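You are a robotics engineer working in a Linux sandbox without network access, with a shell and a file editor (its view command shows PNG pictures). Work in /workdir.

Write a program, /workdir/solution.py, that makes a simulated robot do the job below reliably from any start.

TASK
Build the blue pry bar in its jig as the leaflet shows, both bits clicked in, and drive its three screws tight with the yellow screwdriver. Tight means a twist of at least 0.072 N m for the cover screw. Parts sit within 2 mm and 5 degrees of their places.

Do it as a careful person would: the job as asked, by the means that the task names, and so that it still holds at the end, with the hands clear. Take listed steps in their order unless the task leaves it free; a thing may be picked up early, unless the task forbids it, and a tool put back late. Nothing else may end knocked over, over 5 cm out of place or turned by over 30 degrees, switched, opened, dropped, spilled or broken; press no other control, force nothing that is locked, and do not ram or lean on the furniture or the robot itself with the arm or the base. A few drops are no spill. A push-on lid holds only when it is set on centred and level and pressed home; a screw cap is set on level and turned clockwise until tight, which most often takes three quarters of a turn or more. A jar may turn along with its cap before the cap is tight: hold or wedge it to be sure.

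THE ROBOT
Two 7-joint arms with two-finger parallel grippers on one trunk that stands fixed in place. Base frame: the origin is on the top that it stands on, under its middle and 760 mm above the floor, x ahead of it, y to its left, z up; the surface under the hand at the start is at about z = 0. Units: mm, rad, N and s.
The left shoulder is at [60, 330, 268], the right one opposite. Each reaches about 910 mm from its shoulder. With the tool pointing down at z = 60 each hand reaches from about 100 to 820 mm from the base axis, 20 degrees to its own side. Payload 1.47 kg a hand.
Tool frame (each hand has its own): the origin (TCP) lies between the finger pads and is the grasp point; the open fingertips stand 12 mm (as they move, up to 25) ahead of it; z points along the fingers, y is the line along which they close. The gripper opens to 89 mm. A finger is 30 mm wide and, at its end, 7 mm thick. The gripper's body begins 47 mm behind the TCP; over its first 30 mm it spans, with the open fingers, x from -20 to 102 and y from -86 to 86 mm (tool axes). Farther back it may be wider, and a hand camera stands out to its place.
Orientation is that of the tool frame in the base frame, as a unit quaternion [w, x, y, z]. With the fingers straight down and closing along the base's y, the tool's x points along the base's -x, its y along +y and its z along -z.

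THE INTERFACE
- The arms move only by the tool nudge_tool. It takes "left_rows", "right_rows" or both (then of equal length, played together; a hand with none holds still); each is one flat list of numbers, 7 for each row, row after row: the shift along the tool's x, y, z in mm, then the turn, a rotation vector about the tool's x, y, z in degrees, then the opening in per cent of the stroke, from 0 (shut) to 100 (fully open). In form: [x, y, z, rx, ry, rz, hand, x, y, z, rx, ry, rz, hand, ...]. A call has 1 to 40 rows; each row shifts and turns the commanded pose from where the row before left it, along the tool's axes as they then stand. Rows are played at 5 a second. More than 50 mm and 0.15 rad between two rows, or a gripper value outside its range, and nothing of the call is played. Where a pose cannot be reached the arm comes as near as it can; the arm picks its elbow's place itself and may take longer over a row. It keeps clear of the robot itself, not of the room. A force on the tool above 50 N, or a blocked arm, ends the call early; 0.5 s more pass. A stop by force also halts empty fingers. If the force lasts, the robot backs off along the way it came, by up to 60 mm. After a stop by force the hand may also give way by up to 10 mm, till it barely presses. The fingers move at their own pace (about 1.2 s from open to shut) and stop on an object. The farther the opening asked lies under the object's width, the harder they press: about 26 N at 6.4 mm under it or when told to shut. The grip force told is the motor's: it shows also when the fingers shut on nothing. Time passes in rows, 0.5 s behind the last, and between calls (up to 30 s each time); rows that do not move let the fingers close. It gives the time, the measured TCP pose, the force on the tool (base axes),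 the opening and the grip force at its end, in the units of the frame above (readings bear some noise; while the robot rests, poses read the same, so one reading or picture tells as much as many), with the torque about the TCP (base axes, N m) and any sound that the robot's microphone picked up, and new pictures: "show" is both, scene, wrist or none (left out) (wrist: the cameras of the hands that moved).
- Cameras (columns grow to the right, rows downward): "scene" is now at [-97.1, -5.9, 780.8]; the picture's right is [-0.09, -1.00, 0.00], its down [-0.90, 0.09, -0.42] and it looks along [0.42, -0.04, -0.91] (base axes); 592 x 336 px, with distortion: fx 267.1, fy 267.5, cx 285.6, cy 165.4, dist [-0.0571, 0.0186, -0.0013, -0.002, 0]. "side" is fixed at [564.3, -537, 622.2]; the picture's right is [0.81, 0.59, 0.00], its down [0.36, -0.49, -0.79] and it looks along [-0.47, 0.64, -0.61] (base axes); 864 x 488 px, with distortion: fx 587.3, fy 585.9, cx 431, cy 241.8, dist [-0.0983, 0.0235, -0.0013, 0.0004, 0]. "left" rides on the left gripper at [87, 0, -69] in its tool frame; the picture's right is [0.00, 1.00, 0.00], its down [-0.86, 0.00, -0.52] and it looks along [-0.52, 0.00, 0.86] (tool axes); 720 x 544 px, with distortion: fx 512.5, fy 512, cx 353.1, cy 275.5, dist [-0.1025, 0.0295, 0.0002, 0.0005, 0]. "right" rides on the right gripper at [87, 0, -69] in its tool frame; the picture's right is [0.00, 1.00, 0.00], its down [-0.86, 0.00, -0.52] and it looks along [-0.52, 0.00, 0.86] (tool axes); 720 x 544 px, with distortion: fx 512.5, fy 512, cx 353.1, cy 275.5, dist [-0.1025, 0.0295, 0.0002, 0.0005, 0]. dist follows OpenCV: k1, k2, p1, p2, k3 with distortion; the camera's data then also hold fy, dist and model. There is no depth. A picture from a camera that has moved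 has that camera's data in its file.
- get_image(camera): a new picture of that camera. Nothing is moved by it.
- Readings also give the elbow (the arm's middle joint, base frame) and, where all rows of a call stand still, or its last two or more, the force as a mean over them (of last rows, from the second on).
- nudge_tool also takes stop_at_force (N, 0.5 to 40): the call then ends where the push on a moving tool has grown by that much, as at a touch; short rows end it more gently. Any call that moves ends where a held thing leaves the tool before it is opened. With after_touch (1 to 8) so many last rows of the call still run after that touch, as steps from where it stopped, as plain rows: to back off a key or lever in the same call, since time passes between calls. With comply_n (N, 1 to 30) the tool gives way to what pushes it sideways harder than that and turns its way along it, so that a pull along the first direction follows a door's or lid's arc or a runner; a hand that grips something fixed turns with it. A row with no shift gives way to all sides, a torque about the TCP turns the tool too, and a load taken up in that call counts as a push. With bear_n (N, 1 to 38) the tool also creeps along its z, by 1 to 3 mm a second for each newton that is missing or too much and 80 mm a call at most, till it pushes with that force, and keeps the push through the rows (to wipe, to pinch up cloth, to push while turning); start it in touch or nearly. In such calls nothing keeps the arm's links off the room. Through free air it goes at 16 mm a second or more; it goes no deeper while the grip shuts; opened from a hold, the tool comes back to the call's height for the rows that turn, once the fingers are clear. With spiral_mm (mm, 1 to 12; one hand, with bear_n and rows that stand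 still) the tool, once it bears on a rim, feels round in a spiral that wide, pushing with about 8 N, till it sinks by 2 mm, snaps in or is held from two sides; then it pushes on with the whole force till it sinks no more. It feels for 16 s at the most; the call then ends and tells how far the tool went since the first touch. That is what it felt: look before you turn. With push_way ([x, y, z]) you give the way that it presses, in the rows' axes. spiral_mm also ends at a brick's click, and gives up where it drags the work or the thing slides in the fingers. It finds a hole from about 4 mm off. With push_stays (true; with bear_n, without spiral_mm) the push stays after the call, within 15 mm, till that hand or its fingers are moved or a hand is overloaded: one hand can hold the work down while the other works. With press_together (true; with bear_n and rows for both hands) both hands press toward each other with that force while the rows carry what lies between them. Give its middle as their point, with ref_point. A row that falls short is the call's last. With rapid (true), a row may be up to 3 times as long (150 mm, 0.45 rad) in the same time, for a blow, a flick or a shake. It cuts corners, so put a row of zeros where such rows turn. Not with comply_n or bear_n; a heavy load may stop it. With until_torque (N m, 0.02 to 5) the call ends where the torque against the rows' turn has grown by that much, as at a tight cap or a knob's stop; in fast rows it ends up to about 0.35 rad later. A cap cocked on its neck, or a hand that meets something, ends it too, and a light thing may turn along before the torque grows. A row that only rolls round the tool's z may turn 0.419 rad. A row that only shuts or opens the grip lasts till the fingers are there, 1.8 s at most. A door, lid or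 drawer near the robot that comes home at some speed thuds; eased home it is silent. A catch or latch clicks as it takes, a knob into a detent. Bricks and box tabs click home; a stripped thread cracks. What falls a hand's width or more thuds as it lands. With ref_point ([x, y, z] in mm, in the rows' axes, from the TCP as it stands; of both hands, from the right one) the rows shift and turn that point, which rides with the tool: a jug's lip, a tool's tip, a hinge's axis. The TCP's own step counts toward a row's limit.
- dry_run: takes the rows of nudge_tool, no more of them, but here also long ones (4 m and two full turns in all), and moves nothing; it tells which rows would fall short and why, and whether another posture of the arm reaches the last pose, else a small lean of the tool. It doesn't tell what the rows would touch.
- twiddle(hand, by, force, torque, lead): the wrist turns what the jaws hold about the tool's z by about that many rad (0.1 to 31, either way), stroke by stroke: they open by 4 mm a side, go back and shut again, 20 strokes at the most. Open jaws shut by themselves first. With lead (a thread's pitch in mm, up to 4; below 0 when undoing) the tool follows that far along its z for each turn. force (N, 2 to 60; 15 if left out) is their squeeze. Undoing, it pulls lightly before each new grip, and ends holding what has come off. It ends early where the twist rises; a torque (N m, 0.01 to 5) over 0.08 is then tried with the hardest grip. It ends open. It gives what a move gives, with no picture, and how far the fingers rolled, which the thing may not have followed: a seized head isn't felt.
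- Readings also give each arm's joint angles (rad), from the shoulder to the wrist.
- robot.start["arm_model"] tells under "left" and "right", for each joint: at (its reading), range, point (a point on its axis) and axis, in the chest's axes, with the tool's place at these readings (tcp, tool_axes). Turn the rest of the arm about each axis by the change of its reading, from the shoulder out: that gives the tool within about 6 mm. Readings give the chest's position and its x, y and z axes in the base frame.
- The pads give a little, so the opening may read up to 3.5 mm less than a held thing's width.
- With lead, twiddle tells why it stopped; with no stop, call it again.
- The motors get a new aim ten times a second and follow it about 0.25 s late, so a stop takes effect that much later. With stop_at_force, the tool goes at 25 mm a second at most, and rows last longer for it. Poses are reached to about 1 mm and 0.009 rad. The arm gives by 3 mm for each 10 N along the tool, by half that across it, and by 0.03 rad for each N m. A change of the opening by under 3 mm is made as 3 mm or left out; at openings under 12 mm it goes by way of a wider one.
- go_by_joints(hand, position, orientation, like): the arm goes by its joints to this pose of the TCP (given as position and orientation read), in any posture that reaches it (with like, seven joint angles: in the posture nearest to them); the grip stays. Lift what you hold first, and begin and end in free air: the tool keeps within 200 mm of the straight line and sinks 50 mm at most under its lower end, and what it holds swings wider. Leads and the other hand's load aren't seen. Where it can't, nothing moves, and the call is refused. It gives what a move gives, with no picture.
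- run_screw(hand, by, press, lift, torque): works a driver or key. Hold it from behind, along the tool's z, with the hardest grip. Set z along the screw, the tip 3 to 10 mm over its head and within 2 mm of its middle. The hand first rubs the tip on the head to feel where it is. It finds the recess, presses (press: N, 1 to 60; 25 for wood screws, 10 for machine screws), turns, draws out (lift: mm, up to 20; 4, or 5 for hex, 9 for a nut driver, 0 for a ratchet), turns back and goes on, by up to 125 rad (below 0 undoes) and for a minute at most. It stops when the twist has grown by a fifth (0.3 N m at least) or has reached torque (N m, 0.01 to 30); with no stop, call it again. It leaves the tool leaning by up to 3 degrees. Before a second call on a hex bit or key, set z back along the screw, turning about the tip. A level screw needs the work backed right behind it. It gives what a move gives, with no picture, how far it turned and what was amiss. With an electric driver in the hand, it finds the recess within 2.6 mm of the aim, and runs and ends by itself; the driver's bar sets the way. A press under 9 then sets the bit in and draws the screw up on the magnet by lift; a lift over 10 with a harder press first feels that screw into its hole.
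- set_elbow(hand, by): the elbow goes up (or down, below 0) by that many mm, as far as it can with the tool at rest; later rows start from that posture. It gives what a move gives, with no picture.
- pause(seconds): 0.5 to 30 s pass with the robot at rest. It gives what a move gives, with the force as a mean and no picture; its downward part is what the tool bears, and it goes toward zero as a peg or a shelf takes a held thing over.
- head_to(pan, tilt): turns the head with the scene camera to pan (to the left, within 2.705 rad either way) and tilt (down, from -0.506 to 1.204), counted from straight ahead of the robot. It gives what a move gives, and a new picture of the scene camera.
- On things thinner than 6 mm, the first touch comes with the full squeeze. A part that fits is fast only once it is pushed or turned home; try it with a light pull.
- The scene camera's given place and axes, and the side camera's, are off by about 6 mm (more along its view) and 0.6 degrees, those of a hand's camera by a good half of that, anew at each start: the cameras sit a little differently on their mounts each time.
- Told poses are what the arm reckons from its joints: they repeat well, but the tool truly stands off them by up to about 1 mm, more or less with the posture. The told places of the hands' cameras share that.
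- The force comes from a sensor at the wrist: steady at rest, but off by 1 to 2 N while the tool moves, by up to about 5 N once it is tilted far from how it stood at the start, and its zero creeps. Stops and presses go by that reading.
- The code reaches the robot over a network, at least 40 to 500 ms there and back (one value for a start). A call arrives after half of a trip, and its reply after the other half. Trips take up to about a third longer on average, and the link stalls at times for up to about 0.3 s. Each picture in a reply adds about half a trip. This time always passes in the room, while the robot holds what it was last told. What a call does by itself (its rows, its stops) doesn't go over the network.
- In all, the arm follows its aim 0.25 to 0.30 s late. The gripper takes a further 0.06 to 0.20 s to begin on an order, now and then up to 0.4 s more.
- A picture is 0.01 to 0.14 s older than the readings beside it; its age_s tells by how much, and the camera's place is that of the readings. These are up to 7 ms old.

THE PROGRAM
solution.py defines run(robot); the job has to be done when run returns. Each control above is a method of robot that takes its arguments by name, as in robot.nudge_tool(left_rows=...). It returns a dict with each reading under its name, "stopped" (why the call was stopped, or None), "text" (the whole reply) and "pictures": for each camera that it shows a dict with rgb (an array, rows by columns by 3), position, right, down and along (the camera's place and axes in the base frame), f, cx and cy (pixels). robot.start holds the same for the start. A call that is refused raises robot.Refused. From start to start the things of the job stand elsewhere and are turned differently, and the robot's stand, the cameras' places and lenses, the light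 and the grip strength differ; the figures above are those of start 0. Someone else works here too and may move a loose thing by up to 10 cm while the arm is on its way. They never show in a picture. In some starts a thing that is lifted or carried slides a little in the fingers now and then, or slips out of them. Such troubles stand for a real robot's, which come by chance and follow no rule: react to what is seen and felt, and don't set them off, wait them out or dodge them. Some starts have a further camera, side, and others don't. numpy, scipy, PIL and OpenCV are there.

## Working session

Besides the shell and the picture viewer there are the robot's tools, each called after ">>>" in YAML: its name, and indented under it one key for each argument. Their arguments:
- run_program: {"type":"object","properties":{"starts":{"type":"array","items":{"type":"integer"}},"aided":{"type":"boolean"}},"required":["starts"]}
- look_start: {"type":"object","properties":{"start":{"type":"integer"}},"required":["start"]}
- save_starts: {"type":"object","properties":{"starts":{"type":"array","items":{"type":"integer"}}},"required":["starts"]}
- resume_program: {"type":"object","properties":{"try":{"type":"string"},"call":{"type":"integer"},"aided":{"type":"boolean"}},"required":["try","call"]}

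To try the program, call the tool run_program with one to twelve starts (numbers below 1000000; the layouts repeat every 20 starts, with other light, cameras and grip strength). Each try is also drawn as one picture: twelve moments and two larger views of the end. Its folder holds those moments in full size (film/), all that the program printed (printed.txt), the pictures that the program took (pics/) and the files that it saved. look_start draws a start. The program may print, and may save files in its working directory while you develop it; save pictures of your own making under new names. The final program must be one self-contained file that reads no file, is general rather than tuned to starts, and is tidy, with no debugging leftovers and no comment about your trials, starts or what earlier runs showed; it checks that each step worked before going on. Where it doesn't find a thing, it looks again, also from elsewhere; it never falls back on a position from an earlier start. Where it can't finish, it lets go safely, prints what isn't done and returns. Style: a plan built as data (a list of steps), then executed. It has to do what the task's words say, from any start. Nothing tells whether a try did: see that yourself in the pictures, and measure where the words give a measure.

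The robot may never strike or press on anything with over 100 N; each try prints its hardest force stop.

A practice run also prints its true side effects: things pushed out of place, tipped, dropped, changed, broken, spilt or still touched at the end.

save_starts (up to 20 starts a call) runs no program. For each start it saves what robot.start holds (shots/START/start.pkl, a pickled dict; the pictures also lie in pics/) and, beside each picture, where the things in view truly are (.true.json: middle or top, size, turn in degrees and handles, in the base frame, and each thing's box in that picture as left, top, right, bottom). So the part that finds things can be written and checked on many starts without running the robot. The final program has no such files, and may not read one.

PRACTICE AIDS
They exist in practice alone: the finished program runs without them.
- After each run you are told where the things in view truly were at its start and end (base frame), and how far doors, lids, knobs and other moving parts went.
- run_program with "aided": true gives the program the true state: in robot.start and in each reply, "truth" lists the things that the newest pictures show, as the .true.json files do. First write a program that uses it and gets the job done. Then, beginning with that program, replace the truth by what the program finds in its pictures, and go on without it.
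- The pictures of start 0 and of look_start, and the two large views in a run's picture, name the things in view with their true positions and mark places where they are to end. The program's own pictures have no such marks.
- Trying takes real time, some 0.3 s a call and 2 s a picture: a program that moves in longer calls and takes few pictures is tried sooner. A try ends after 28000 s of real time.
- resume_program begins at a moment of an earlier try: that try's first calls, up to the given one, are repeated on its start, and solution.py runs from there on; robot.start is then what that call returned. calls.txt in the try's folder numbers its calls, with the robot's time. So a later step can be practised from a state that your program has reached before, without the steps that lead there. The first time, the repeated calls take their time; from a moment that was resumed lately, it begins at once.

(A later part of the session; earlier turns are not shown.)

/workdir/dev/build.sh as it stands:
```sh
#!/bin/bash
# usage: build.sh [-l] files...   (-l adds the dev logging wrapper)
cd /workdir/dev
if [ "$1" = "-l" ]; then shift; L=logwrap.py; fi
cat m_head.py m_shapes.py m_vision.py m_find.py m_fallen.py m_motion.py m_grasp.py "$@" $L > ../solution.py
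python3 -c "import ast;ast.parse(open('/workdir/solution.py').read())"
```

```bash
cd /workdir/dev && sed -n 520,1020p m_job.py
```

```text
        dbg('  shifted', by, hand.gap, (hand.at - start)[:3, 3] @ seat[:3, :3])
        hand.let_go(8)
        hand.go(raised(hand.aim, 20), step=7)

    def press_bit(self, name):
        """Presses on the bit with the shut fingertips; says whether it clicked."""
        hand = self.hand
        top = self.seat(name) @ pose((-2, 0, 3.2 + finger_reach(0)))
        goal = pose(top[:3, 3], self.grasp_at(name, top)[:3, :3])
        hand.opening = 0
        hand.go(raised(goal, 25))
        hand.grip(0)
        hand.go(raised(goal, 4))
        for force in (15, 26):
            hand.feel(raised(goal, -CLICK_DEPTH - 2 - .4 * force), force)
            clicked = 'snap' in hand.reply['text']
            dbg('  press', hand.force, inv(goal) @ hand.at, hand.reply['stopped'], clicked)
            if clicked:
                break
        hand.go(raised(goal, 25), step=8)
        return clicked

    def click(self, name):
        """Centres the bit on its pocket and presses it home."""
        for _ in range(4):
            off = self.bit_offset(name) - BIT_AIM
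            dbg('  offset', off)
            if -.8 < off < .55:
                break
            self.shift_bit(name, -off)
        if not self.press_bit(name):
            self.shift_bit(name, -1.2)
            need(self.press_bit(name), f'the {name} does not click in')
        self.built[name] = inv(self.jig) @ raised(self.seat(name), -CLICK_DEPTH)

    # ---- things that have fallen

    def neighbours(self, name, views, T):
        """The other loose things around T, as (shape, pose)."""
        kinds = {part.kind for other, part in PARTS.items() if other not in (name, *self.built)} | {'screwdriver'} - {name}
        reach = {kind: 90 + LOOSE[kind].length / 2 for kind in sorted(kinds)}
        return [(SHAPES[kind], U) for kind in reach
                for score, U in self.sighted(kind, views, around(T, reach[kind]))[:3 if kind == 'screw' else 1] if score > .7]

    def ground(self, things=(), T=None):
        """The jig, the board and these things, less any at T."""
        return Ground([(self.assembly(), self.jig), (SHAPES['board'], self.board)]
                      + [(shape, U) for shape, U in things if norm((T - U)[:3, 3]) > 9], self.right.leaflet - 12)

    def fits_seat(self, name, hand, held):
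        """The part's pose in this hand if the arm can bring it to its seat so, else None."""
        turns = (0, 180) if PARTS[name].kind == 'screw' else (0,)
        held = max((held @ flat(0, 0, 0, a) for a in turns), key=lambda H: hand.room(self.seat(name) @ inv(H)))
        return held if hand.room(self.seat(name) @ inv(held)) > 0 else None

    def best_grip(self, name, T, ground, looked=None):
        """The surest grip that leads to the seat soonest, as (merit, hand, grip); looked is the tool's pose for the last picture."""
        part = PARTS.get(name)
        shape = LOOSE[part.kind if part else name]
        ranked = []
        for grip in grips(shape, T, part, ground):
            held = inv(grip.tool) @ grip.thing
            off = abs((held @ shape.middle)[0, 3])
            worth = (3 * min(grip.bite, 2.5) + grip.margin / 2 - angle(grip.tool[:3, 2], -UP) / 10 - 6 * off / (20 + shape.length / 4)
                     + 12 * (grip.usual or part is not None and second_grasp(part, held, grip.width) is not None))
            ranked.append((worth, grip, held))

        def merit(hand, worth, grip, held):
            room = hand.room(grip.tool, raised(grip.tool, 50))
            seen = looked is not None and hand is self.hand and angle(looked[:3, 1], grip.tool[:3, 1]) < 25
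            return (worth + min(room, 0) * 9 + min(room, 20) / 5 + (hand is self.hand) + 2 * seen - 7 * self.failures(name, hand, grip.tool)
                    - 10 * (grip.usual and self.fits_seat(name, hand, held) is None))

        best, hand, grip = max(((merit(hand, *way), hand, way[1]) for hand in self.free_hands() for way in ranked),
                               key=lambda m: m[0], default=(-np.inf, None, None))
        dbg('  grip', len(ranked), hand and hand.name, best, *(grip[1:] if grip else ()))
        return best, hand, grip

    def sweep(self, shape, T, ground):
        """Pushes the thing toward open ground with the shut fingers; gives the push, or None if there is no way."""
        hand = self.hand

        def merit(way):
            worth, start, push = way
            return (worth + 9 * min(hand.room(start, pose(push) @ start), 0) - angle(start[:3, 0], hand.aim[:3, 0]) / 60
                    - 5 * self.failures('sweep', hand, start))

        ways = [(worth, start @ flat(0, 0, 0, a), push) for worth, start, push in strokes(shape, T, ground) for a in (0, 180)]
        worth, start, push = max(ways, key=merit, default=(0, None, None))
        dbg('  sweep', len(ways), worth, start, push)
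        if start is None or hand.room(start) < -3:
            return None
        self.tried.append(('sweep', hand, start))
        hand.opening = 0
        hand.go(*self.travel(raised(start, 22), CARRY))
        hand.grip(0)
        if hand.feel(start, 3) < 2.5:
            hand.feel(pose(push) @ raised(hand.aim, .3), 8)
        push = (hand.at - start)[:3, 3] * (1, 1, 0)
        dbg('  swept', push, hand.at[2, 3] - start[2, 3], hand.force)
        hand.go(raised(hand.aim, 25), step=8)
        return push

    def look_closely(self, shape, T, yaw):
        """Three pictures of the thing at T, with the hand turned alike for all."""
        hand, small = self.hand, shape.length < 60
        over = pose((*carry(T, shape.middle[:3, 3])[:2], TRAVEL - 10 if small else 160), pointing_down(yaw))
        sides = [over @ pose((x if small else 10, y, 0)) for x in (-45, 0) for y in (-40, 40)]
        hand.opening = STROKE
        places = sorted(sides, key=lambda P: hand.room(P) < 5)[:2] + [over]
        return [hand.look(*self.travel(P, CARRY)) for P in places if hand.room(P) > -10]

    def trace(self, name):
        """Finds the thing however it lies and brings a hand over it; gives the way to grip it."""
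        kind = PARTS[name].kind if name in PARTS else name
        shape = LOOSE[kind]
        if kind == 'screw':
            self.use(self.right)
            for view, earlier in zip(self.survey([view.tool for view in self.earlier[0]]), self.earlier[0]):
                view.cache['new'] = changes(view, earlier).clip(.1)
        views, self.surveyed = self.overview(), []
        self.board = find_board(views, BENCH)[1]
        found = rummage(views, shape, (BENCH[0], self.right.leaflet - 12, *BENCH[2:]), self.ground())
        dbg(kind, 'rummaged', *sum(found[:4], ()))
        T = self.likeliest('fallen ' + kind, found)
        things, looked = self.neighbours(name, views, T), None
        for _ in range(8):
            ground = self.ground(things, T)
            merit, hand, grip = self.best_grip(name, T, ground, looked)
            push = self.sweep(shape, T, ground) if looked is not None and merit < 4 + 3 * self.fumbles else None
            if push is not None:
                T, hand, yaw, self.fumbles = pose(.8 * push) @ T, self.hand, heading(self.hand.aim[:3, :3]), 0
            elif merit < -20:
                hand, yaw = max(product(self.free_hands(), range(0, 360, 45)),
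                                key=lambda w: min(w[0].room(pose((*T[:2, 3], CARRY), pointing_down(w[1]))), 30)
                                - 30 * (looked is not None and angle(looked[:3, 1], pointing_down(w[1])[:, 1]) < 60))
            elif looked is not None and hand is self.hand and angle(looked[:3, 1], grip.tool[:3, 1]) < 25:
                self.missed.pop()
                return grip
            else:
                yaw = heading(grip.tool[:3, :3])
            self.use(hand)
            views = self.look_closely(shape, T, yaw)
            need(views, f'the {name} lies out of reach')
            looked = views[-1].tool
            self.board, self.jig = (adjusted(views, *thing) for thing in ((SHAPES['board'], self.board), (self.assembly(), self.jig)))
            found = rummage(views, shape, around(T @ shape.middle, shape.length / 2 + 12), self.ground(things, T))
            dbg('  close', *sum(found[:3], ()))
            score, T = found[0]
            if score < .2:
                self.doubts[name], self.earlier = 1, self.earlier[::-1]
                raise Trouble(f'the {name} is not in sight')
        raise Trouble(f'the {name} lies where the fingers cannot take it')

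    def put_aside(self):
        """Lays the part that the working hand holds on the board, as nearly level as the hand can tilt it."""
        hand = self.hand
        shape = LOOSE[PARTS[hand.load].kind]
        along = (hand.held @ shape.middle)[:3, 0]
        up = unit(np.cross(along, np.cross((.02, 0, -1), along))) if shape.round else hand.held[:3, 2]
        tilted = pose(R=FLIP @ turn(unit(np.cross(up, -UP)) * min(angle(up, -UP), 24 + 12 * max(0, up[0]))))
        M = tilted @ hand.held @ shape.middle
        y, rest = (-21, 16) if hand.load in PLATES else (-4, 8)
        z = max(rest - carry(tilted @ hand.held, shape.points)[:, 2].min(),
                8 - carry(tilted, fingers(hand.gap + 8).corners)[:, 2].min())
        goals = [levelled(at_height(self.board, 0)) @ flat(-6, y, z, a - bearing(M[:3, 0])) @ pose(M[:3, 3] * (-1, -1, 0)) @ tilted
                 for a in (0, 180)]
        self.lay_down(max(goals, key=hand.room) @ hand.held)

    def retrieve(self, name):
        """Gets a part that lies anyhow into a hand as its seat needs it, by way of the other hand or of the board."""
        part = PARTS[name]
        for _ in range(4):
            grip = self.trace(name)
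            self.tried.append((name, self.hand, grip.tool))
            self.fumbles += 1
            try:
                self.pick_up(name, grip.thing, grip.tool, grip.width, grip.margin)
            finally:
                self.hand.source = None
            self.fumbles = 0
            grasp = second_grasp(part, self.hand.held, grip.width)
            if grasp is not None:
                def room(G):
                    fits = self.fits_seat(name, self.other(self.hand), inv(G)) is not None
                    return min(self.meeting(self.hand, G)[0], 10) + 10 * fits
                self.hand_over(max((grasp @ flat(0, 0, 0, a) for a in (0, 180)), key=room), part.width, 8)
            held = self.fits_seat(name, self.hand, self.hand.held) if grip.usual or grasp is not None else None
            if held is not None:
                self.hand.held = held
                return
            self.put_aside()
        raise Trouble(f'the {name} does not come to lie the right way')

    # ---- handing over

    def meeting(self, giver, grasp):
        """The giver's pose at which both hands lean toward the thing, each from its own side."""
        K = giver.held @ grasp
        spread = angle(K[:3, 2], UP)
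        poses = [pose(R=pointing_down(yaw * giver.side, -spread / 2) @ rot('z', -side))
                 for yaw in (80, 90, 100) for side in ([bearing(K[:3, 2])] if spread < 165 else (0, 180))]
        poses = [pose(MEETING - carry(G, K[:3, 3] / 2)) @ G for G in poses]
        return max(((min(giver.room(G), self.other(giver).room(G @ K)), G) for G in poses), key=lambda m: m[0])

    def hand_over(self, grasp, width=DRIVER_WIDTH, margin=28):
        """Passes what the working hand holds to the other, which comes with its fingers so much wider."""
        giver, taker = self.hand, self.other(self.hand)
        room, offer = self.meeting(giver, grasp)
        dbg('meeting', giver.name, room, offer)
        clear = max(giver.aim[2, 3], 130)
        giver.go(at_height(giver.aim, clear), pose((*offer[:2, 3], clear), pointing_down(heading(offer[:3, :3]))), offer, step=30)
        goal = giver.at @ giver.held @ grasp
        try:
            self.swing_by(taker, STATIONS[1:2])
            taker.parked, taker.opening = False, width + margin
            taker.swing_to(pose((290, 210 * taker.side, 300), pointing_down(heading(goal[:3, :3]))))
            taker.go(goal @ pose((0, 0, -80)))
            thing = self.see_driver(giver, taker) if giver.load == 'screwdriver' else giver.at @ giver.held
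            goal = thing @ grasp
            taker.go(goal @ pose((0, 0, -40)))
            need(taker.feel(goal, 3.5, 2) < 4, f'a finger met the {giver.load}')
            held = inv(taker.at) @ thing
            taker.grip(0)
            dbg('  taken', taker.gap, taker.force)
            need(abs(taker.gap - width) < 1.5 + width / 8, f'the fingers missed the {giver.load}')
            held[1, 3] = 0
            taker.load, taker.held, taker.source = giver.load, held, giver.source
            self.hand = taker
        finally:
            free = self.other(self.hand)
            free.let_go(26)
            free.go(free.aim @ pose((0, 0, -80)), step=15)
            self.park(free)
        taker.go(pose((*taker.aim[:2, 3], DRIVER_HEIGHT), pointing_down(heading(taker.aim[:3, :3]))), step=20)

    def lay_down(self, T):
        """Lays what the working hand holds at T."""
        hand = self.hand
        goal = T @ inv(hand.held)
        hand.go(*self.travel(raised(goal, 14), 80 if hand.load == 'screwdriver' else CARRY), step=25)
        hand.feel(raised(goal, -2), 3.5)
        hand.let_go(14 if hand.load == 'screwdriver' else 8)
        hand.go(raised(hand.aim, 30), step=8)
        self.surveyed = []

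    # ---- the screwdriver

    def driving(self):
        """Whether the right hand holds the screwdriver along its fingers."""
        return self.right.load == 'screwdriver' and self.right.held[2, 0] > .7

    def lift_driver(self, hands):
        """Picks the screwdriver up from above, with the first of these hands that reaches it."""
        T = at_height(levelled(self.sight('screwdriver')[0][1]), 16)
        hand = next((h for h in hands if h.room(T @ DRIVER_GRASPS[h.name]) > 0), hands[-1])
        shape, grasp = SHAPES['screwdriver'], DRIVER_GRASPS[hand.name]
        self.use(hand)
        hand.opening = STROKE
        first = hand.look(*self.travel(self.beside(at_height(T @ pose((54, 0, 0), FLIP), 150), 30)))
        found = self.sighted('screwdriver', [first], around(T, 250))
        dbg('  first', *sum(found[:2], ()))
        need(found and found[0][0] > .2, 'the screwdriver is not where it was')
        hand.opening = 52
        second = hand.look(at_height(levelled(found[0][1]) @ pose((34, 0, 0), FLIP), 80))
        T, share = refine([first, second], shape, found[0][1], (3, 3, 3, .01, 3, 3))
        dbg('  second', share, T)
        need(share > .25, 'the screwdriver is not where it was')
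        hand.go(raised(levelled(T) @ grasp, 50))
        self.surveyed = []
        self.pick_up('screwdriver', T, levelled(T) @ grasp, DRIVER_WIDTH, 14)
        if self.driver_home is None:
            self.driver_home = T

    def set_driver_aside(self):
        """Lays the screwdriver on bare bench to the right of the work."""
        hand, grasp = self.right, DRIVER_GRASPS['right']
        self.use(hand)
        hand.opening = STROKE
        views = [hand.look(*self.travel(pose((280, y, 320), pointing_down(-90, 25)))) for y in (-300, -440, -580)]
        clearance = bare_bench(views, (100, 440, -640, -300))

        def room(T):
            return min(hand.room(T @ grasp) + 10, *(min(clearance(p), from_jig(self.jig, p)) - r for p, r in driver_outline(T)[:11]))

        place = max((flat(x, y, 16) for x in range(150, 220, 10) for y in range(-510, -380, 5)), key=room)
        dbg('aside', place, room(place))
        need(room(place) > 0, 'there is no place to lay the screwdriver aside')
        self.lift_driver([hand])
        self.lay_down(place)

    def see_driver(self, giver, taker):
        """The offered screwdriver's pose, as seen by the hand that has it across its fingers or is about to."""
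        hand = taker if self.driving() else giver
        shape, view, T = SHAPES['screwdriver'], hand.look(), giver.at @ giver.held
        others = [(fingers(self.other(hand).gap), self.other(hand).at)]
        start = view.search(shape, T, offsets((12, 1.5), (2, 1), (3, 1.5), None, (6, 1.5), None), 3, others)[0]
        T, share = max((refine([view], shape, T, (4, 1.5, 1.5, .01, 2, 1), others, (6, 4, 3, 2, 2), S) for S in (T, start)),
                       key=lambda t: t[1])
        dbg('  driver', share, inv(giver.at @ giver.held) @ T)
        need(share > .2, 'the screwdriver is not in the fingers')
        return T

    def pass_driver_back(self):
        """Hands the screwdriver from the right hand to the left, which grips it clear of the other's fingers."""
        self.use(self.right)
        fingertips = carry(inv(self.right.held), (0, 0, 25))[0]
        self.hand_over(pose((max(0, fingertips - 62), 0, 0)) @ DRIVER_GRASPS['left'])

    def take_driver(self):
        """Gets the screwdriver into the right hand, along its fingers, or back to its place there if it has crept."""
        if self.driving():
            tip = carry(self.right.held, (DRIVER_LENGTH, 0, 0))
            if tip[2] > 152 and norm(tip[:2]) < 18:
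                return self.use(self.right)
            self.pass_driver_back()
        elif not self.left.load:
            self.lift_driver([self.left, self.right])
        if self.hand is self.right:
            half_turn = pose(R=rot('x', 180))
            self.hand_over(half_turn @ DRIVER_GRASPS['left'])
            self.left.held = self.left.held @ half_turn
        self.hand_over(DRIVER_GRASPS['butt'])

    def note_tip(self, tip):
        """Takes the screwdriver to run from between the pads to this point of the tool frame."""
        axis = unit(tip)
        self.right.held = pose(tip - DRIVER_LENGTH * axis, turn(np.degrees(np.cross(UP, axis))) @ DRIVER_GRASPS['butt'][:3, :3].T)

    def sighting(self, point, tip, distance):
        """The right hand's pose at which its camera sees this point in line with the tip, so far behind it."""
        hand = self.right
        R = pointing_down(bearing(point - hand.shoulder))
        return pose(point - R @ (tip + distance * unit(tip - hand.mount[:3, 3])), R)

    def see_tip(self):
        """Where the screwdriver's point is in the tool frame, from its outline against the bare top of the jig."""
        hand = self.right
        tip = carry(hand.held, (DRIVER_LENGTH, 0, 0))
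        for _ in range(3):
            over = self.sighting(carry(self.jig, (-18, 22, 16)), tip, 45)
            view = hand.look(*self.travel(over, over[2, 3]))
            need(hand.gap > DRIVER_WIDTH - 6, 'the screwdriver has left the fingers')
            T = view.search(SHAPES['tip'], view.tool @ pose(tip * UP), offsets((28, .4), (4, .4), None, None, None, None), 1)[0]
            T, share = refine([view], SHAPES['tip'], T, (1, 1, .01, .01, .01, .01), reaches=(2, 2))
            dbg('  tip', share, (inv(view.tool) @ T)[:3, 3], tip)
            need(share > .4, "the screwdriver's point is not in sight")
            last, tip = tip, (inv(view.tool) @ T)[:3, 3]
            self.note_tip(tip)
            self.see_jig([view], [(SHAPES['screwdriver'], view.tool @ hand.held)])
            if norm(tip - last) < 5:
                break
        return tip

    def aim_at(self, name):
        """Brings the point over the screw: it goes along the camera's line of sight to the head, so a touch tells its depth."""
        hand, tip = self.right, self.see_tip()

        def before(distance):
            return self.sighting(carry(self.jig @ self.built[name], (0, 0, 15 - min(3, self.turned[name] / 8))), tip, distance)

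        view = hand.look(before(20))
        self.see_jig([view], [(SHAPES['screwdriver'], view.tool @ hand.held)])
        hand.go(before(14))
        hand.land(before(14), tip, .6)
        beyond = 26 - hand.feel(before(-26), 3.5)
        dbg('  touched', beyond, hand.force, carry(inv(hand.at) @ before(0), tip))
        need(hand.reply['stopped'], f'the screwdriver does not meet the {name}')
        tip = tip - beyond * unit(tip - hand.mount[:3, 3])
        self.note_tip(tip)
        hand.go(raised(before(0), 7))
        hand.land(raised(before(0), 7), tip, .7)

    def drive(self, name):
        """Turns the screw till the twist is reached, and aims afresh to feel that it holds."""
        hand, stops = self.right, 0
        self.turned.setdefault(name, 0)
        for _ in range(9):
            self.take_driver()
            self.aim_at(name)
            reply = self.robot.run_screw(hand='right', by=60, press=10, lift=4, torque=TWIST)
            hand.read(reply)
            hand.reset()
            dbg('  turned', reply['turned'], reply['stopped'], carry(hand.at @ hand.held, (DRIVER_LENGTH, 0, 0)), angle(hand.at[:3, 2], -UP), hand.gap)
            self.turned[name] += reply['turned']
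            hand.go(raised(hand.aim, 22), step=6)
            hand.unwind()
            tight = 'twist has grown' in (reply['stopped'] or '')
            stops = stops + 1 if tight and reply['turned'] < 1.5 else int(tight)
            if stops == (2 if self.turned[name] > 15 else 4):
                return
        raise Trouble(f'the {name} does not come tight')

    def return_driver(self):
        """Lays the screwdriver where it was found, and looks whether it lies there."""
        for _ in range(3 if self.driver_home is not None else 0):
            if self.driving():
                self.pass_driver_back()
            elif not self.left.load:
                off = inv(self.driver_home) @ self.sight('screwdriver')[0][1]
                dbg('  home', off)
                if norm(carry(off, (100, 0, 0))[:2] - (100, 0)) < 25 and abs(bearing(off[:3, 0])) < 15:
                    return
                self.lift_driver([self.left, self.right])
            self.lay_down(self.driver_home)
        need(self.driver_home is None, 'the screwdriver does not stay in its place')

    def clear_hands(self):
        for hand in (self.left, self.right):
            self.park(hand)

    # ---- after trouble

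    def recover(self):
        """Puts down what is still held, unless it is the screwdriver ready for work, and finds the jig afresh."""
        hand = self.hand
        if hand:
            self.park(self.other(hand))
        if hand and hand.load:
            hand.grip(0)
        if hand and hand.load and hand.gap < 3:
            hand.load = None
        if hand and not hand.load:
            hand.let_go(8)
            hand.go(raised(hand.aim, 30) if hand.aim[2, 3] < 70 else hand.eased(hand.aim), step=8)
        elif hand and hand.source is None:
            self.put_aside()
        elif hand and not self.driving() and hand.room(hand.source @ inv(hand.held)) > -15:
            self.doubts[hand.load] = 0
            self.lay_down(hand.source)
        self.surveyed = []
        if self.right.tint is not None:
            self.find_jig()


PLAN = [
    ('check the left camera', Job.check_camera, 'left'),
    ('check the right camera', Job.check_camera, 'right'),
    ('look over the bench', Job.note_bench),
    ('find the jig', Job.find_jig),
    ('make room at the jig', Job.make_room),
    ('lay the back plate in the jig', Job.fit, 'back plate'),
    ('set the core over the pins', Job.fit, 'core'),
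    ('lay the red bit in the rear pocket', Job.fit, 'red bit'),
    ('click the red bit in', Job.click, 'red bit'),
    ('lay the green bit in the front pocket', Job.fit, 'green bit'),
    ('click the green bit in', Job.click, 'green bit'),
    ('set the cover plate over the pins', Job.fit, 'cover plate'),
    ('set the clip on the rear pin', Job.fit, 'clip'),
    ('look over the bench again', Job.note_bench),
    ('set the rear screw in its hole', Job.fit, 'rear screw'),
    ('set the middle screw in its hole', Job.fit, 'middle screw'),
    ('set the front screw in its hole', Job.fit, 'front screw'),
    ('drive the rear screw tight', Job.drive, 'rear screw'),
    ('drive the middle screw tight', Job.drive, 'middle screw'),
    ('drive the front screw tight', Job.drive, 'front screw'),
]
TIDYING = [
    ('slide the jig back', Job.slide_jig_back),
    ('put the screwdriver back', Job.return_driver),
    ('take the hands clear', Job.clear_hands),
]
TRIES = 8


def carry_out(job, action, *args):
    """Tries a step a few times; gives what stood in its way, or None once it has worked."""
    trouble = None
    for _ in range(TRIES):
        try:
            if trouble:
                job.recover()
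            action(job, *args)
            return None
        except (Trouble, job.robot.Refused) as error:
            trouble = error
            dbg('TROUBLE', error)
    return trouble


def run(robot):
    job, undone = Job(robot), []
    for plan in (PLAN, TIDYING):
        for n, (what, *step) in enumerate(plan):
            trouble = carry_out(job, *step)
            if trouble:
                print(f'Could not {what}: {trouble}.')
                undone += [what] if plan is TIDYING else [later for later, *_ in plan[n:]]
                if plan is PLAN:
                    carry_out(job, Job.recover)
                    break
    print('Not done: ' + '; '.join(undone) + '.' if undone else 'The pry bar is built.')
```

```bash
cd /workdir && dev/build.sh -l m_job.py x_slip.py && (nohup bash -c 'while true; do echo "$(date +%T) $(free -m | awk "/Mem/{print \$3,\$7}") $(ps -eo rss,cmd --sort=-rss | sed -n 2,4p | cut -c1-70 | tr "\n" "|")"; sleep 10; done' > /tmp/mem.log 2>&1 &) ; sleep 1; cat /tmp/mem.log; cat dev/sum.sh; ls runs | tail -5; ls runs/032_start120 | head -30; cat runs/032_start120/printed.txt | tail
```

```text
#!/bin/bash
# usage: sum.sh RUNPREFIX -> troubles per step for each start
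for d in /workdir/runs/$1_*; do
  echo "$(basename $d) calls=$(tail -1 $d/dbg.txt | cut -d' ' -f1) t=$(grep -o 'time_s: [0-9]*' $d/replies.txt | tail -1 | cut -d' ' -f2) last=$(grep '== step' $d/dbg.txt | tail -1 | cut -d' ' -f4)"
  awk '/== step/{s=$4} /TROUBLE|Error|rror:/{if(s!=p){printf "%s  [%s]", (p==""?"":"\n"), s; p=s}; $2=""; printf " %s;", substr($0,1,'${2:-60}')} END{if(p!="")print ""}' $d/dbg.txt | sed 's/  */ /g; s/ the / /g'
done
032_start127
032_start128
032_start129
032_start130
032_start131
calls.txt
dbg.txt
film
film.png
pics
printed.txt
replies.txt
solution.py
state00.pkl
state01.pkl
state02.pkl
state03.pkl
state04.pkl
state05.pkl
v007.pkl
v008.pkl
v009.pkl
v016.pkl
v017.pkl
v018.pkl
v019.pkl
v020.pkl
v031.pkl
v032.pkl
v033.pkl
v034.pkl
v035.pkl
```

>>> run_program:
  starts: [132,133,134,135,136,137]
  aided: true

```text
start 132: the program ran to its end; ended at 1414 s after 463 calls; force stops 0; side effects: none; picture: runs/033_start132/film.png
truly, at the start (base frame, mm): pry bar jig middle [185.0, -250.0, 15.0], turned -90.0 degrees; pry bar back plate middle [204.0, 20.0, 24.0], turned -90.0 degrees; pry bar core middle [246.0, 15.0, 19.0], turned -90.0 degrees; pry bar cover plate middle [288.0, 21.0, 17.0], turned -90.0 degrees; pocket clip middle [162.0, 89.0, 19.0], turned -90.0 degrees; red banded bit middle [162.0, 35.0, 19.0], turned -90.0 degrees; green banded bit middle [162.0, 4.0, 19.0], turned -90.0 degrees; cover screw middle [162.0, -29.0, 18.0], turned -90.0 degrees; cover screw middle [162.0, -57.0, 18.0], turned -90.0 degrees; cover screw middle [162.0, -85.0, 18.0], turned -90.0 degrees; threadlocker cap middle [535.0, -480.0, 67.0], turned -80.0 degrees; pry bar leaflet middle [425.0, -150.0, 133.0],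 turned -90.0 degrees; threadlocker stick middle [535.0, -480.0, 34.0], turned -80.0 degrees; wristwatch middle [560.0, -290.0, 5.0], turned -93.0 degrees; cross screwdriver middle [283.0, -319.0, 15.0], turned -93.0 degrees; size eight star bit middle [422.0, -532.0, 23.0], turned 0.0 degrees
truly, at the end (base frame, mm): pry bar jig middle [224.0, -240.0, 15.0], turned -92.0 degrees; pry bar back plate middle [225.0, -227.0, 30.0], turned -92.0 degrees; pry bar core middle [225.0, -241.0, 29.0], turned -92.0 degrees; pry bar cover plate middle [225.0, -227.0, 33.0], turned -92.0 degrees; pocket clip middle [227.0, -181.0, 38.0], turned -91.0 degrees; red banded bit middle [225.0, -238.0, 30.0], turned -92.0 degrees; green banded bit middle [224.0, -268.0, 30.0], turned -92.0 degrees; cover screw middle [225.0, -216.0, 34.0], turned 150.0 degrees; cover screw middle [227.0, -162.0, 35.0], turned 0.0 degrees; cover screw middle [223.0, -298.0, 34.0], turned 86.0 degrees
truly, parts that move: calliper slide slides from 0 (shut) to 100 (open) mm: -0 at the start, -0 to -0 on the way, -0 at the end; kitchen scale tare button slides from 0 (shut) to 2 (open) mm: -0 at the start, -0 to -0 on the way, -0 at the end; surface cleaner bottle trigger turns from 0 (shut) to 20 (open) degrees: -0 at the start, -0 to -0 on the way, -0 at the end
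The pry bar is built.

start 133: the program ran to its end; ended at 1499 s after 434 calls; force stops 1, the hardest at 50 N; side effects: none; picture: runs/033_start133/film.png
truly, at the start (base frame, mm): pry bar jig middle [235.0, -150.0, 15.0], turned -90.0 degrees; pry bar back plate middle [238.0, 118.0, 24.0], turned -85.0 degrees; pry bar core middle [280.0, 116.0, 19.0], turned -85.0 degrees; pry bar cover plate middle [321.0, 126.0, 17.0], turned -85.0 degrees; pocket clip middle [190.0, 183.0, 19.0], turned -85.0 degrees; red banded bit middle [195.0, 129.0, 19.0], turned -85.0 degrees; green banded bit middle [197.0, 98.0, 19.0], turned -85.0 degrees; cover screw middle [200.0, 65.0, 18.0], turned -85.0 degrees; cover screw middle [203.0, 37.0, 18.0], turned -85.0 degrees; cover screw middle [206.0, 9.0, 18.0], turned -85.0 degrees; pry bar leaflet middle [475.0, -50.0, 133.0], turned -90.0 degrees; steel parts dish middle [360.0, 355.0, 21.0], turned -90.0 degrees; parts board middle [259.0, 114.0, 11.0], turned -85.0 degrees; cross screwdriver middle [327.0, -213.0, 15.0], turned -91.0 degrees; wallet middle [660.0, 120.0, 9.0], turned -83.0 degrees; vernier calliper middle [218.0, 402.0, 3.0], turned -90.0 degrees
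truly, at the end (base frame, mm): pry bar jig middle [235.0, -150.0, 15.0], turned -90.0 degrees; pry bar back plate middle [235.0, -136.0, 30.0], turned -90.0 degrees; pry bar core middle [235.0, -150.0, 29.0], turned -90.0 degrees; pry bar cover plate middle [235.0, -136.0, 33.0], turned -90.0 degrees; pocket clip middle [235.0, -90.0, 38.0], turned -90.0 degrees; red banded bit middle [235.0, -145.0, 31.0], turned -90.0 degrees; green banded bit middle [235.0, -175.0, 30.0], turned -90.0 degrees; cover screw middle [238.0, -173.0, 37.0], turned -50.0 degrees; cover screw middle [235.0, -124.0, 34.0], turned 1.0 degrees; cover screw middle [235.0, -70.0, 35.0], turned -176.0 degrees
truly, parts that move: calliper slide slides from 0 (shut) to 100 (open) mm: -0 at the start, -0 to -0 on the way, -0 at the end; kitchen scale tare button slides from 0 (shut) to 2 (open) mm: -0 at the start, -0 to -0 on the way, -0 at the end
Could not set the front screw in its hole: the fingers missed the front screw.
Not done: set the front screw in its hole.

start 134: the program ran to its end; ended at 1860 s after 623 calls; force stops 0; side effects: none; picture: runs/033_start134/film.png
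truly, at the start (base frame, mm): pry bar jig middle [254.0, -175.0, 15.0], turned -84.0 degrees; pry bar back plate middle [190.0, 259.0, 8.0], turned -173.0 degrees; pry bar core middle [289.0, 111.0, 19.0], turned -86.0 degrees; pry bar cover plate middle [330.0, 119.0, 17.0], turned -86.0 degrees; pocket clip middle [200.0, 179.0, 19.0], turned -86.0 degrees; red banded bit middle [204.0, 125.0, 19.0], turned -86.0 degrees; green banded bit middle [206.0, 94.0, 19.0], turned -86.0 degrees; cover screw middle [208.0, 61.0, 18.0], turned -86.0 degrees; cover screw middle [210.0, 33.0, 18.0], turned -86.0 degrees; cover screw middle [196.0, -5.0, 16.0], turned -59.0 degrees; pry bar leaflet middle [475.0, -50.0, 133.0], turned -90.0 degrees; cross screwdriver middle [330.0, -210.0, 15.0], turned -90.0 degrees; parts board middle [268.0, 109.0, 11.0], turned -86.0 degrees; steel parts dish middle [360.0, 355.0, 21.0], turned -90.0 degrees; threadlocker cap middle [585.0, -380.0, 67.0], turned -80.0 degrees; wristwatch middle [610.0, -190.0, 5.0], turned -93.0 degrees
truly, at the end (base frame, mm): pry bar jig middle [254.0, -175.0, 15.0], turned -84.0 degrees; pry bar back plate middle [253.0, -161.0, 30.0], turned -84.0 degrees; pry bar core middle [254.0, -175.0, 29.0], turned -84.0 degrees; pry bar cover plate middle [253.0, -161.0, 33.0], turned -84.0 degrees; pocket clip middle [248.0, -115.0, 38.0], turned -83.0 degrees; red banded bit middle [254.0, -171.0, 30.0], turned -84.0 degrees; green banded bit middle [257.0, -200.0, 30.0], turned -84.0 degrees; cover screw middle [252.0, -150.0, 34.0], turned 8.0 degrees; cover screw middle [246.0, -96.0, 35.0], turned -158.0 degrees; cover screw middle [217.0, 40.0, 11.0], turned -160.0 degrees
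truly, parts that move: calliper slide slides from 0 (shut) to 100 (open) mm: -0 at the start, -0 to -0 on the way, -0 at the end; kitchen scale tare button slides from 0 (shut) to 2 (open) mm: -0 at the start, -0 to -0 on the way, -0 at the end
Could not set the front screw in its hole: the fingers missed the front screw.
Not done: set the front screw in its hole.

start 135: the program ran to its end; ended at 922 s after 233 calls; force stops 2, the hardest at 50 N; side effects: none; picture: runs/033_start135/film.png
truly, at the start (base frame, mm): pry bar jig middle [149.0, -192.0, 15.0], turned -89.0 degrees; pry bar back plate middle [203.0, 137.0, 24.0], turned -89.0 degrees; pry bar core middle [246.0, 133.0, 19.0], turned -89.0 degrees; pry bar cover plate middle [287.0, 140.0, 17.0], turned -89.0 degrees; pocket clip middle [160.0, 205.0, 19.0], turned -89.0 degrees; red banded bit middle [161.0, 151.0, 19.0], turned -89.0 degrees; green banded bit middle [162.0, 120.0, 19.0], turned -89.0 degrees; cover screw middle [151.0, 7.0, 8.0], turned 151.0 degrees; cover screw middle [163.0, 59.0, 18.0], turned -89.0 degrees; cover screw middle [164.0, 31.0, 18.0], turned -89.0 degrees; pry bar leaflet middle [425.0, -50.0, 133.0], turned -90.0 degrees; cross screwdriver middle [258.0, -215.0, 15.0], turned -100.0 degrees; parts board middle [225.0, 132.0, 11.0], turned -89.0 degrees; threadlocker cap middle [535.0, -380.0, 67.0], turned -80.0 degrees; steel parts dish middle [310.0, 355.0, 21.0], turned -90.0 degrees; wallet middle [610.0, 120.0, 9.0], turned -83.0 degrees
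truly, at the end (base frame, mm): pry bar jig middle [188.0, -155.0, 15.0], turned -90.0 degrees; pry bar back plate middle [188.0, -141.0, 30.0], turned -90.0 degrees; pry bar core middle [131.0, -170.0, 3.0], turned -89.0 degrees; pry bar cover plate middle [287.0, 140.0, 17.0], turned -89.0 degrees; pocket clip middle [160.0, 205.0, 19.0], turned -89.0 degrees; red banded bit middle [161.0, 151.0, 19.0], turned -89.0 degrees; green banded bit middle [162.0, 120.0, 19.0], turned -89.0 degrees; cover screw middle [151.0, 7.0, 8.0], turned 151.0 degrees; cover screw middle [163.0, 59.0, 18.0], turned -89.0 degrees; cover screw middle [164.0, 31.0, 18.0], turned -89.0 degrees
truly, parts that move: calliper slide slides from 0 (shut) to 100 (open) mm: -0 at the start, -0 to -0 on the way, -0 at the end; kitchen scale tare button slides from 0 (shut) to 2 (open) mm: -0 at the start, -0 to -0 on the way, -0 at the end
Could not set the core over the pins: a finger met something at the core.
Not done: set the core over the pins; lay the red bit in the rear pocket; click the red bit in; lay the green bit in the front pocket; click the green bit in; set the cover plate over the pins; set the clip on the rear pin; look over the bench again; set the rear screw in its hole; set the middle screw in its hole; set the front screw in its hole.

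start 136: the program ran to its end; ended at 537 s after 149 calls; force stops 0; side effects: none; picture: runs/033_start136/film.png
truly, at the start (base frame, mm): pry bar jig middle [193.0, -170.0, 15.0], turned 127.0 degrees; pry bar back plate middle [248.0, 175.0, 24.0], turned -87.0 degrees; pry bar core middle [290.0, 172.0, 19.0], turned -87.0 degrees; pry bar cover plate middle [332.0, 180.0, 17.0], turned -87.0 degrees; pocket clip middle [202.0, 241.0, 19.0], turned -87.0 degrees; red banded bit middle [205.0, 187.0, 19.0], turned -87.0 degrees; green banded bit middle [207.0, 156.0, 19.0], turned -87.0 degrees; cover screw middle [209.0, 123.0, 18.0], turned -87.0 degrees; cover screw middle [211.0, 95.0, 18.0], turned -87.0 degrees; cover screw middle [200.0, 41.0, 8.0], turned -23.0 degrees; pry bar leaflet middle [475.0, 0.0, 133.0], turned -90.0 degrees; steel parts dish middle [360.0, 405.0, 21.0], turned -90.0 degrees; parts board middle [269.0, 171.0, 11.0], turned -87.0 degrees; wallet middle [660.0, 170.0, 9.0], turned -83.0 degrees; polishing cloth middle [630.0, 431.0, 1.0], its own corners [[524.0, 531.0, 1.0], [527.0, 337.0, 1.0], [724.0, 337.0, 2.0], [722.0, 532.0, 2.0]], 100% lying open; vernier calliper middle [219.0, 452.0, 3.0], turned -90.0 degrees
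truly, at the end (base frame, mm): pry bar jig middle [193.0, -170.0, 15.0], turned 127.0 degrees; pry bar back plate middle [248.0, 175.0, 24.0], turned -87.0 degrees; pry bar core middle [290.0, 172.0, 19.0], turned -87.0 degrees; pry bar cover plate middle [332.0, 180.0, 17.0], turned -87.0 degrees; pocket clip middle [202.0, 241.0, 19.0], turned -87.0 degrees; red banded bit middle [205.0, 187.0, 19.0], turned -87.0 degrees; green banded bit middle [207.0, 156.0, 19.0], turned -87.0 degrees; cover screw middle [209.0, 123.0, 18.0], turned -87.0 degrees; cover screw middle [211.0, 95.0, 18.0], turned -87.0 degrees; cover screw middle [200.0, 41.0, 8.0], turned -23.0 degrees
truly, parts that move: calliper slide slides from 0 (shut) to 100 (open) mm: -0 at the start, -0 to -0 on the way, -0 at the end
Could not lay the back plate in the jig: the back plate is not where it was.
Not done: lay the back plate in the jig; set the core over the pins; lay the red bit in the rear pocket; click the red bit in; lay the green bit in the front pocket; click the green bit in; set the cover plate over the pins; set the clip on the rear pin; look over the bench again; set the rear screw in its hole; set the middle screw in its hole; set the front screw in its hole.

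start 137: the program ran to its end; ended at 634 s after 246 calls; force stops 0; side effects: none; picture: runs/033_start137/film.png
truly, at the start (base frame, mm): pry bar jig middle [235.0, -200.0, 15.0], turned -90.0 degrees; pry bar back plate middle [247.0, 72.0, 24.0], turned -85.0 degrees; pry bar core middle [289.0, 71.0, 19.0], turned -85.0 degrees; pry bar cover plate middle [330.0, 80.0, 17.0], turned -85.0 degrees; pocket clip middle [199.0, 137.0, 19.0], turned -85.0 degrees; red banded bit middle [204.0, 84.0, 19.0], turned -85.0 degrees; green banded bit middle [206.0, 53.0, 19.0], turned -85.0 degrees; cover screw middle [209.0, 19.0, 18.0], turned -85.0 degrees; cover screw middle [212.0, -8.0, 18.0], turned -85.0 degrees; cover screw middle [214.0, -36.0, 18.0], turned -85.0 degrees; pry bar leaflet middle [475.0, -100.0, 133.0], turned -90.0 degrees; steel parts dish middle [360.0, 305.0, 21.0], turned -90.0 degrees; cross screwdriver middle [319.0, -263.0, 15.0], turned -85.0 degrees; parts board middle [268.0, 69.0, 11.0], turned -85.0 degrees; threadlocker cap middle [585.0, -430.0, 67.0], turned -80.0 degrees; wristwatch middle [610.0, -240.0, 5.0], turned -93.0 degrees
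truly, at the end (base frame, mm): pry bar jig middle [235.0, -200.0, 15.0], turned -90.0 degrees; pry bar back plate middle [235.0, -186.0, 30.0], turned -90.0 degrees; pry bar core middle [235.0, -200.0, 29.0], turned -90.0 degrees; pry bar cover plate middle [235.0, -186.0, 33.0], turned -91.0 degrees; pocket clip middle [235.0, -140.0, 38.0], turned -91.0 degrees; red banded bit middle [235.0, -197.0, 30.0], turned -90.0 degrees; green banded bit middle [235.0, -228.0, 30.0], turned -90.0 degrees; cover screw middle [235.0, -121.0, 35.0], turned -176.0 degrees; cover screw middle [235.0, -257.0, 34.0], turned -173.0 degrees; cover screw middle [236.0, -170.0, 43.0], turned 80.0 degrees
truly, parts that move: calliper slide slides from 0 (shut) to 100 (open) mm: -0 at the start, -0 to -0 on the way, -0 at the end; kitchen scale tare button slides from 0 (shut) to 2 (open) mm: -0 at the start, -0 to -0 on the way, -0 at the end
The pry bar is built.
```

```bash
cd /workdir; sort -k2 -n -r /tmp/mem.log | head -3; dev/sum.sh 033; for s in 132 133 134 135 136 137; do echo $s; grep DROP runs/033_start$s/dbg.txt | tr '\n' ';'; echo; done; cat dev/short.sh; cat dev/tools.py
```

```text
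033_start132 calls=#459 t=1413 last=17
 [12] #140 slip;
 [14] #198 slip;
 [15] #246 slip; #272 fingers missed middle screw; #302 fingers missed middle screw; #334 a finger met something at middle screw; #364 fingers missed middle screw; #393 a finger met something at middle screw;
033_start133 calls=#431 t=1498 last=18
 [5] #25 slip;
 [6] #62 slip;
 [7] #99 slip; #113 right hand stopped short: stopped in row 3 (right ; #153 red bit is not in its seat;
 [14] #248 slip;
 [16] #282 slip; #303 fingers missed front screw; #323 fingers missed front screw; #343 fingers missed front screw; #364 fingers missed front screw; #384 fingers missed front screw; #404 fingers missed front screw; #424 fingers missed front screw;
033_start134 calls=#620 t=1860 last=18
 [9] #90 slip;
 [11] #159 slip;
 [14] #193 fingers missed rear screw; #214 right hand stopped short: stopped in row 4 (right ; #236 right hand stopped short: stopped in row 4 (right ; #267 left hand stopped short: stopped in row 3 (left ha; #299 left hand stopped short: stopped in row 4 (left ha; #357 slip; #388 fingers missed rear screw;
 [16] #442 front screw is not where it was; #470 fingers missed front screw; #493 fingers missed front screw; #513 fingers missed front screw; #533 fingers missed front screw; #553 fingers missed front screw; #589 a finger met something at front screw; #613 fingers missed front screw;
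033_start135 calls=#230 t=922 last=8
 [6] #62 core has left fingers; #77 a finger met something at core; #91 a finger met something at core; #105 a finger met something at core; #125 a finger met something at core; #139 a finger met something at core; #170 a finger met something at core; #223 a finger met something at core;
033_start136 calls=#146 t=536 last=7
 [5] #24 back plate is not where it was; #46 back plate is not where it was; #64 back plate is not in sight; #77 back plate is not where it was; #95 back plate is not in sight; #108 back plate is not where it was; #126 back plate is not in sight; #139 back plate is not where it was;
033_start137 calls=#242 t=634 last=17
 [5] #25 slip;
 [7] #83 red bit is not in its seat; #98 fingers missed red bit;
 [15] #212 slip;
132
#140 DROP clip [219.9, -159.6, 90.0];#198 DROP rear screw [221.9, -152.2, 92.6];#246 DROP middle screw [204.3, -152.4, 89.8];
133
#25 DROP back plate [237.9, 32.7, 82.0];#62 DROP core [260.6, 2.8, 82.0];#99 DROP red bit [223.5, -60.1, 85.2];#248 DROP rear screw [235.4, -70.8, 92.1];#282 DROP front screw [232.3, -183.8, 92.7];
134
#90 DROP green bit [241.9, -115.3, 85.8];#159 DROP cover plate [253.1, -160.9, 86.5];#357 DROP rear screw [264.6, -17.9, 190.2];
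135

136

137
#25 DROP back plate [240.3, -70.8, 82.0];#212 DROP middle screw [233.6, -162.2, 92.3];
#!/bin/bash
# usage: short.sh RUN [from-pattern]
sed -e 's/stopped in row \([0-9]*\) ([a-z]* hand): the force on the tool changed by as much as was asked; the commanded pose now lies on the row.s line, as far along as the tool got/STOP\1/' -e 's/-0\.0\b/0/g' -e 's/\b0\.0\b/0/g' /workdir/runs/$1/dbg.txt | sed -n "/${2:-.}/,\$p" | cut -c1-${3:-170}
import pickle,glob,os,sys,json,time
D='/workdir/dev/'
for m in ['m_head','m_shapes','m_vision','m_find','m_fallen','m_motion','m_grasp','m_job']:
    if os.path.exists(D+m+'.py'): exec(compile(open(D+m+'.py').read(),D+m+'.py','exec'))
MOUNT0=pose((87,0,-69),rot('y',-31.17)@rot('z',90))
def told(p):
    U,_,Vt=np.linalg.svd(np.array([p['right'],p['down'],p['along']]).T); return pose(p['position'],U@Vt)
def oldview(f,cam=None,gap=88.9):
    r=pickle.load(open(f,'rb')); p=list(r['pictures'].values())[0]
    v=View(p,told(p)@inv(MOUNT0),gap,MOUNT0,np.zeros(2))
    if cam is not None: v.camera=cam
    return v
def overlay(v,items,scale=2,crop=None,gamma=1):
    im=cv2.resize((255*(v.rgb/255.)**gamma).astype(np.uint8),None,fx=scale,fy=scale,interpolation=cv2.INTER_CUBIC); allu=[]
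    for k,(S,T) in enumerate(items):
        P,Tn=v.edges(S,T,[o for j,o in enumerate(items) if j!=k])
        if not len(P): continue
        uv,n=v.normals(T,P,Tn); a,st=v.seek(uv,n,2)
        for u,ok in zip(uv,(abs(a)<1)&(st>7)):
            cv2.circle(im,tuple(int(x) for x in np.round(((u+.5)*scale-.5)*16)),18,(0,255,0) if ok else (255,0,255),-1,cv2.LINE_AA,4)
        allu.append(uv)
    if crop is not None and allu:
        u=np.vstack(allu)*scale; c=(u.min(0)+u.max(0))/2; w,h=crop
        x0=int(np.clip(c[0]-w/2,0,max(0,im.shape[1]-w))); y0=int(np.clip(c[1]-h/2,0,max(0,im.shape[0]-h))); im=im[y0:y0+h,x0:x0+w]
    return im
def tile(ims,cols,f='/tmp/a.png'):
    h=max(i.shape[0] for i in ims); w=max(i.shape[1] for i in ims); m=np.zeros((h*((len(ims)+cols-1)//cols),w*cols,3),np.uint8)
    for k,i in enumerate(ims): m[k//cols*h:k//cols*h+i.shape[0],k%cols*w:k%cols*w+i.shape[1]]=i
    cv2.imwrite(f,m[:,:,::-1])
def label(im,t):
    im=np.ascontiguousarray(im); cv2.putText(im,t,(4,14),0,.5,(255,255,255),1,cv2.LINE_AA); return im
def show(T): return '[%s | %s]'%(' '.join('%.2f'%x for x in T[:3,3]),' '.join('%.2f'%x for x in Rotation.from_matrix(T[:3,:3]).as_euler('xyz',degrees=True)))
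def runviews(d):
    out=[]
    for f in sorted(glob.glob(d+'/v*.pkl')):
        r=pickle.load(open(f,'rb'))
        for c,p in r['pictures'].items():
            if c not in('left','right'): continue
            p=dict(p,rgb=cv2.imdecode(p['rgb'],1))
            w,x,y,z=r[c+'_orientation']; T=pose(r[c+'_position'],Rotation.from_quat([x,y,z,w]).as_matrix())
            v=View(p,T,r[c+'_finger_gap'],r['mounts'][c],r.get('tints',{}).get(c,np.zeros(2))); v.hand=c; v.n=int(f[-7:-4]); v.told=told(p); v.reply=r; out.append(v)
    return out
def small(im,s): return cv2.resize(im,None,fx=s,fy=s,interpolation=cv2.INTER_AREA)
RUNS=sorted(glob.glob('/workdir/runs/007_*'))+sorted(glob.glob('/workdir/runs/008_*'))
TN={'pry bar jig':('jig',0,0),'pry bar back plate':('back plate',0,0),'pry bar core':('core',13.5,0),'pry bar cover plate':('cover plate',0,0),'pocket clip':('clip',8.4,0),'red banded bit':('red bit',0,3.2),'green banded bit':('green bit',0,3.2),'cover screw':('screw',0,0)}
def truthposes(truth):
    out={}
    for t in truth:
        if t['name'] in TN:
            n,dx,dz=TN[t['name']]
            T=flat(*t['centre'][:2],t['foot_top_z'][0]+dz,t['yaw']+180*(n=='green bit'))@pose((-dx,0,0))
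            if n=='screw': out.setdefault('screws',[]).append(T)
            else: out[n]=T
        elif t['name']=='cross screwdriver' and t['size'][0]>195:
            out['screwdriver']=flat(*t['centre'][:2],15.5,t['yaw'])@pose((-102,0,0))
    return out
def runtruth(d):
    tr=json.load(open(d+'/truth.json')); out=truthposes(tr)
    for f in sorted(glob.glob(d+'/v*.pkl')):
        o=truthposes(pickle.load(open(f,'rb')).get('truth') or [])
        for k,v in o.items():
            if k not in out or (k=='screws' and len(v)>len(out[k])): out[k]=v
    return out
def calviews(d):
    M=pickle.load(open('/workdir/dev/mounts.pkl','rb')); V=runviews(d)
    for v in V: v.camera=v.tool@M[d,v.hand]; v.tint=tint_of([u for u in V if u.hand==v.hand][:2])
    return V
def scatter(sets,xr,yr,size=(700,600),grid=.5):
    im=np.full((size[1],size[0],3),255,np.uint8); f=lambda x,y:(int((x-xr[0])/(xr[1]-xr[0])*size[0]),int((yr[1]-y)/(yr[1]-yr[0])*size[1]))
    for x in np.arange(np.ceil(xr[0]/grid)*grid,xr[1],grid): cv2.line(im,f(x,yr[0]),f(x,yr[1]),(220,220,220)); cv2.putText(im,'%.1f'%x,f(x,yr[0]+.02),0,.4,(0,0,0))
    for y in np.arange(np.ceil(yr[0]/grid)*grid,yr[1],grid): cv2.line(im,f(xr[0],y),f(xr[1],y),(220,220,220)); cv2.putText(im,'%.1f'%y,f(xr[0],y),0,.4,(0,0,0))
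    cols=[(255,0,0),(0,160,0),(0,0,255),(255,160,0),(160,0,200),(0,190,190),(120,70,0),(255,0,200),(0,0,0),(150,150,150),(140,220,0)]
    for k,(n,(x,y)) in enumerate(sets.items()):
        for a,b in zip(x,y): cv2.circle(im,f(a,b),1,cols[k%11],-1)
        cv2.putText(im,n,(40,16+15*k),0,.5,cols[k%11])
    return im

def overviews(V): return [v for v in V if v.tool[2,3]>300 and angle(v.tool[:3,2],-UP)>20][:4]
def dbg(*a): pass
def crop_at(v,p,half=(110,80),scale=3,items=(),gamma=1):
    im=overlay(v,list(items),scale,None,gamma); u=(v.project(np.array(p,float))+.5)*scale
    return label(cv2.getRectSubPix(im,(half[0]*2*scale,half[1]*2*scale),(float(u[0]),float(u[1]))),'#%d'%v.n)
def byn(d): return {v.n:v for v in runviews('/workdir/runs/'+d)}
```

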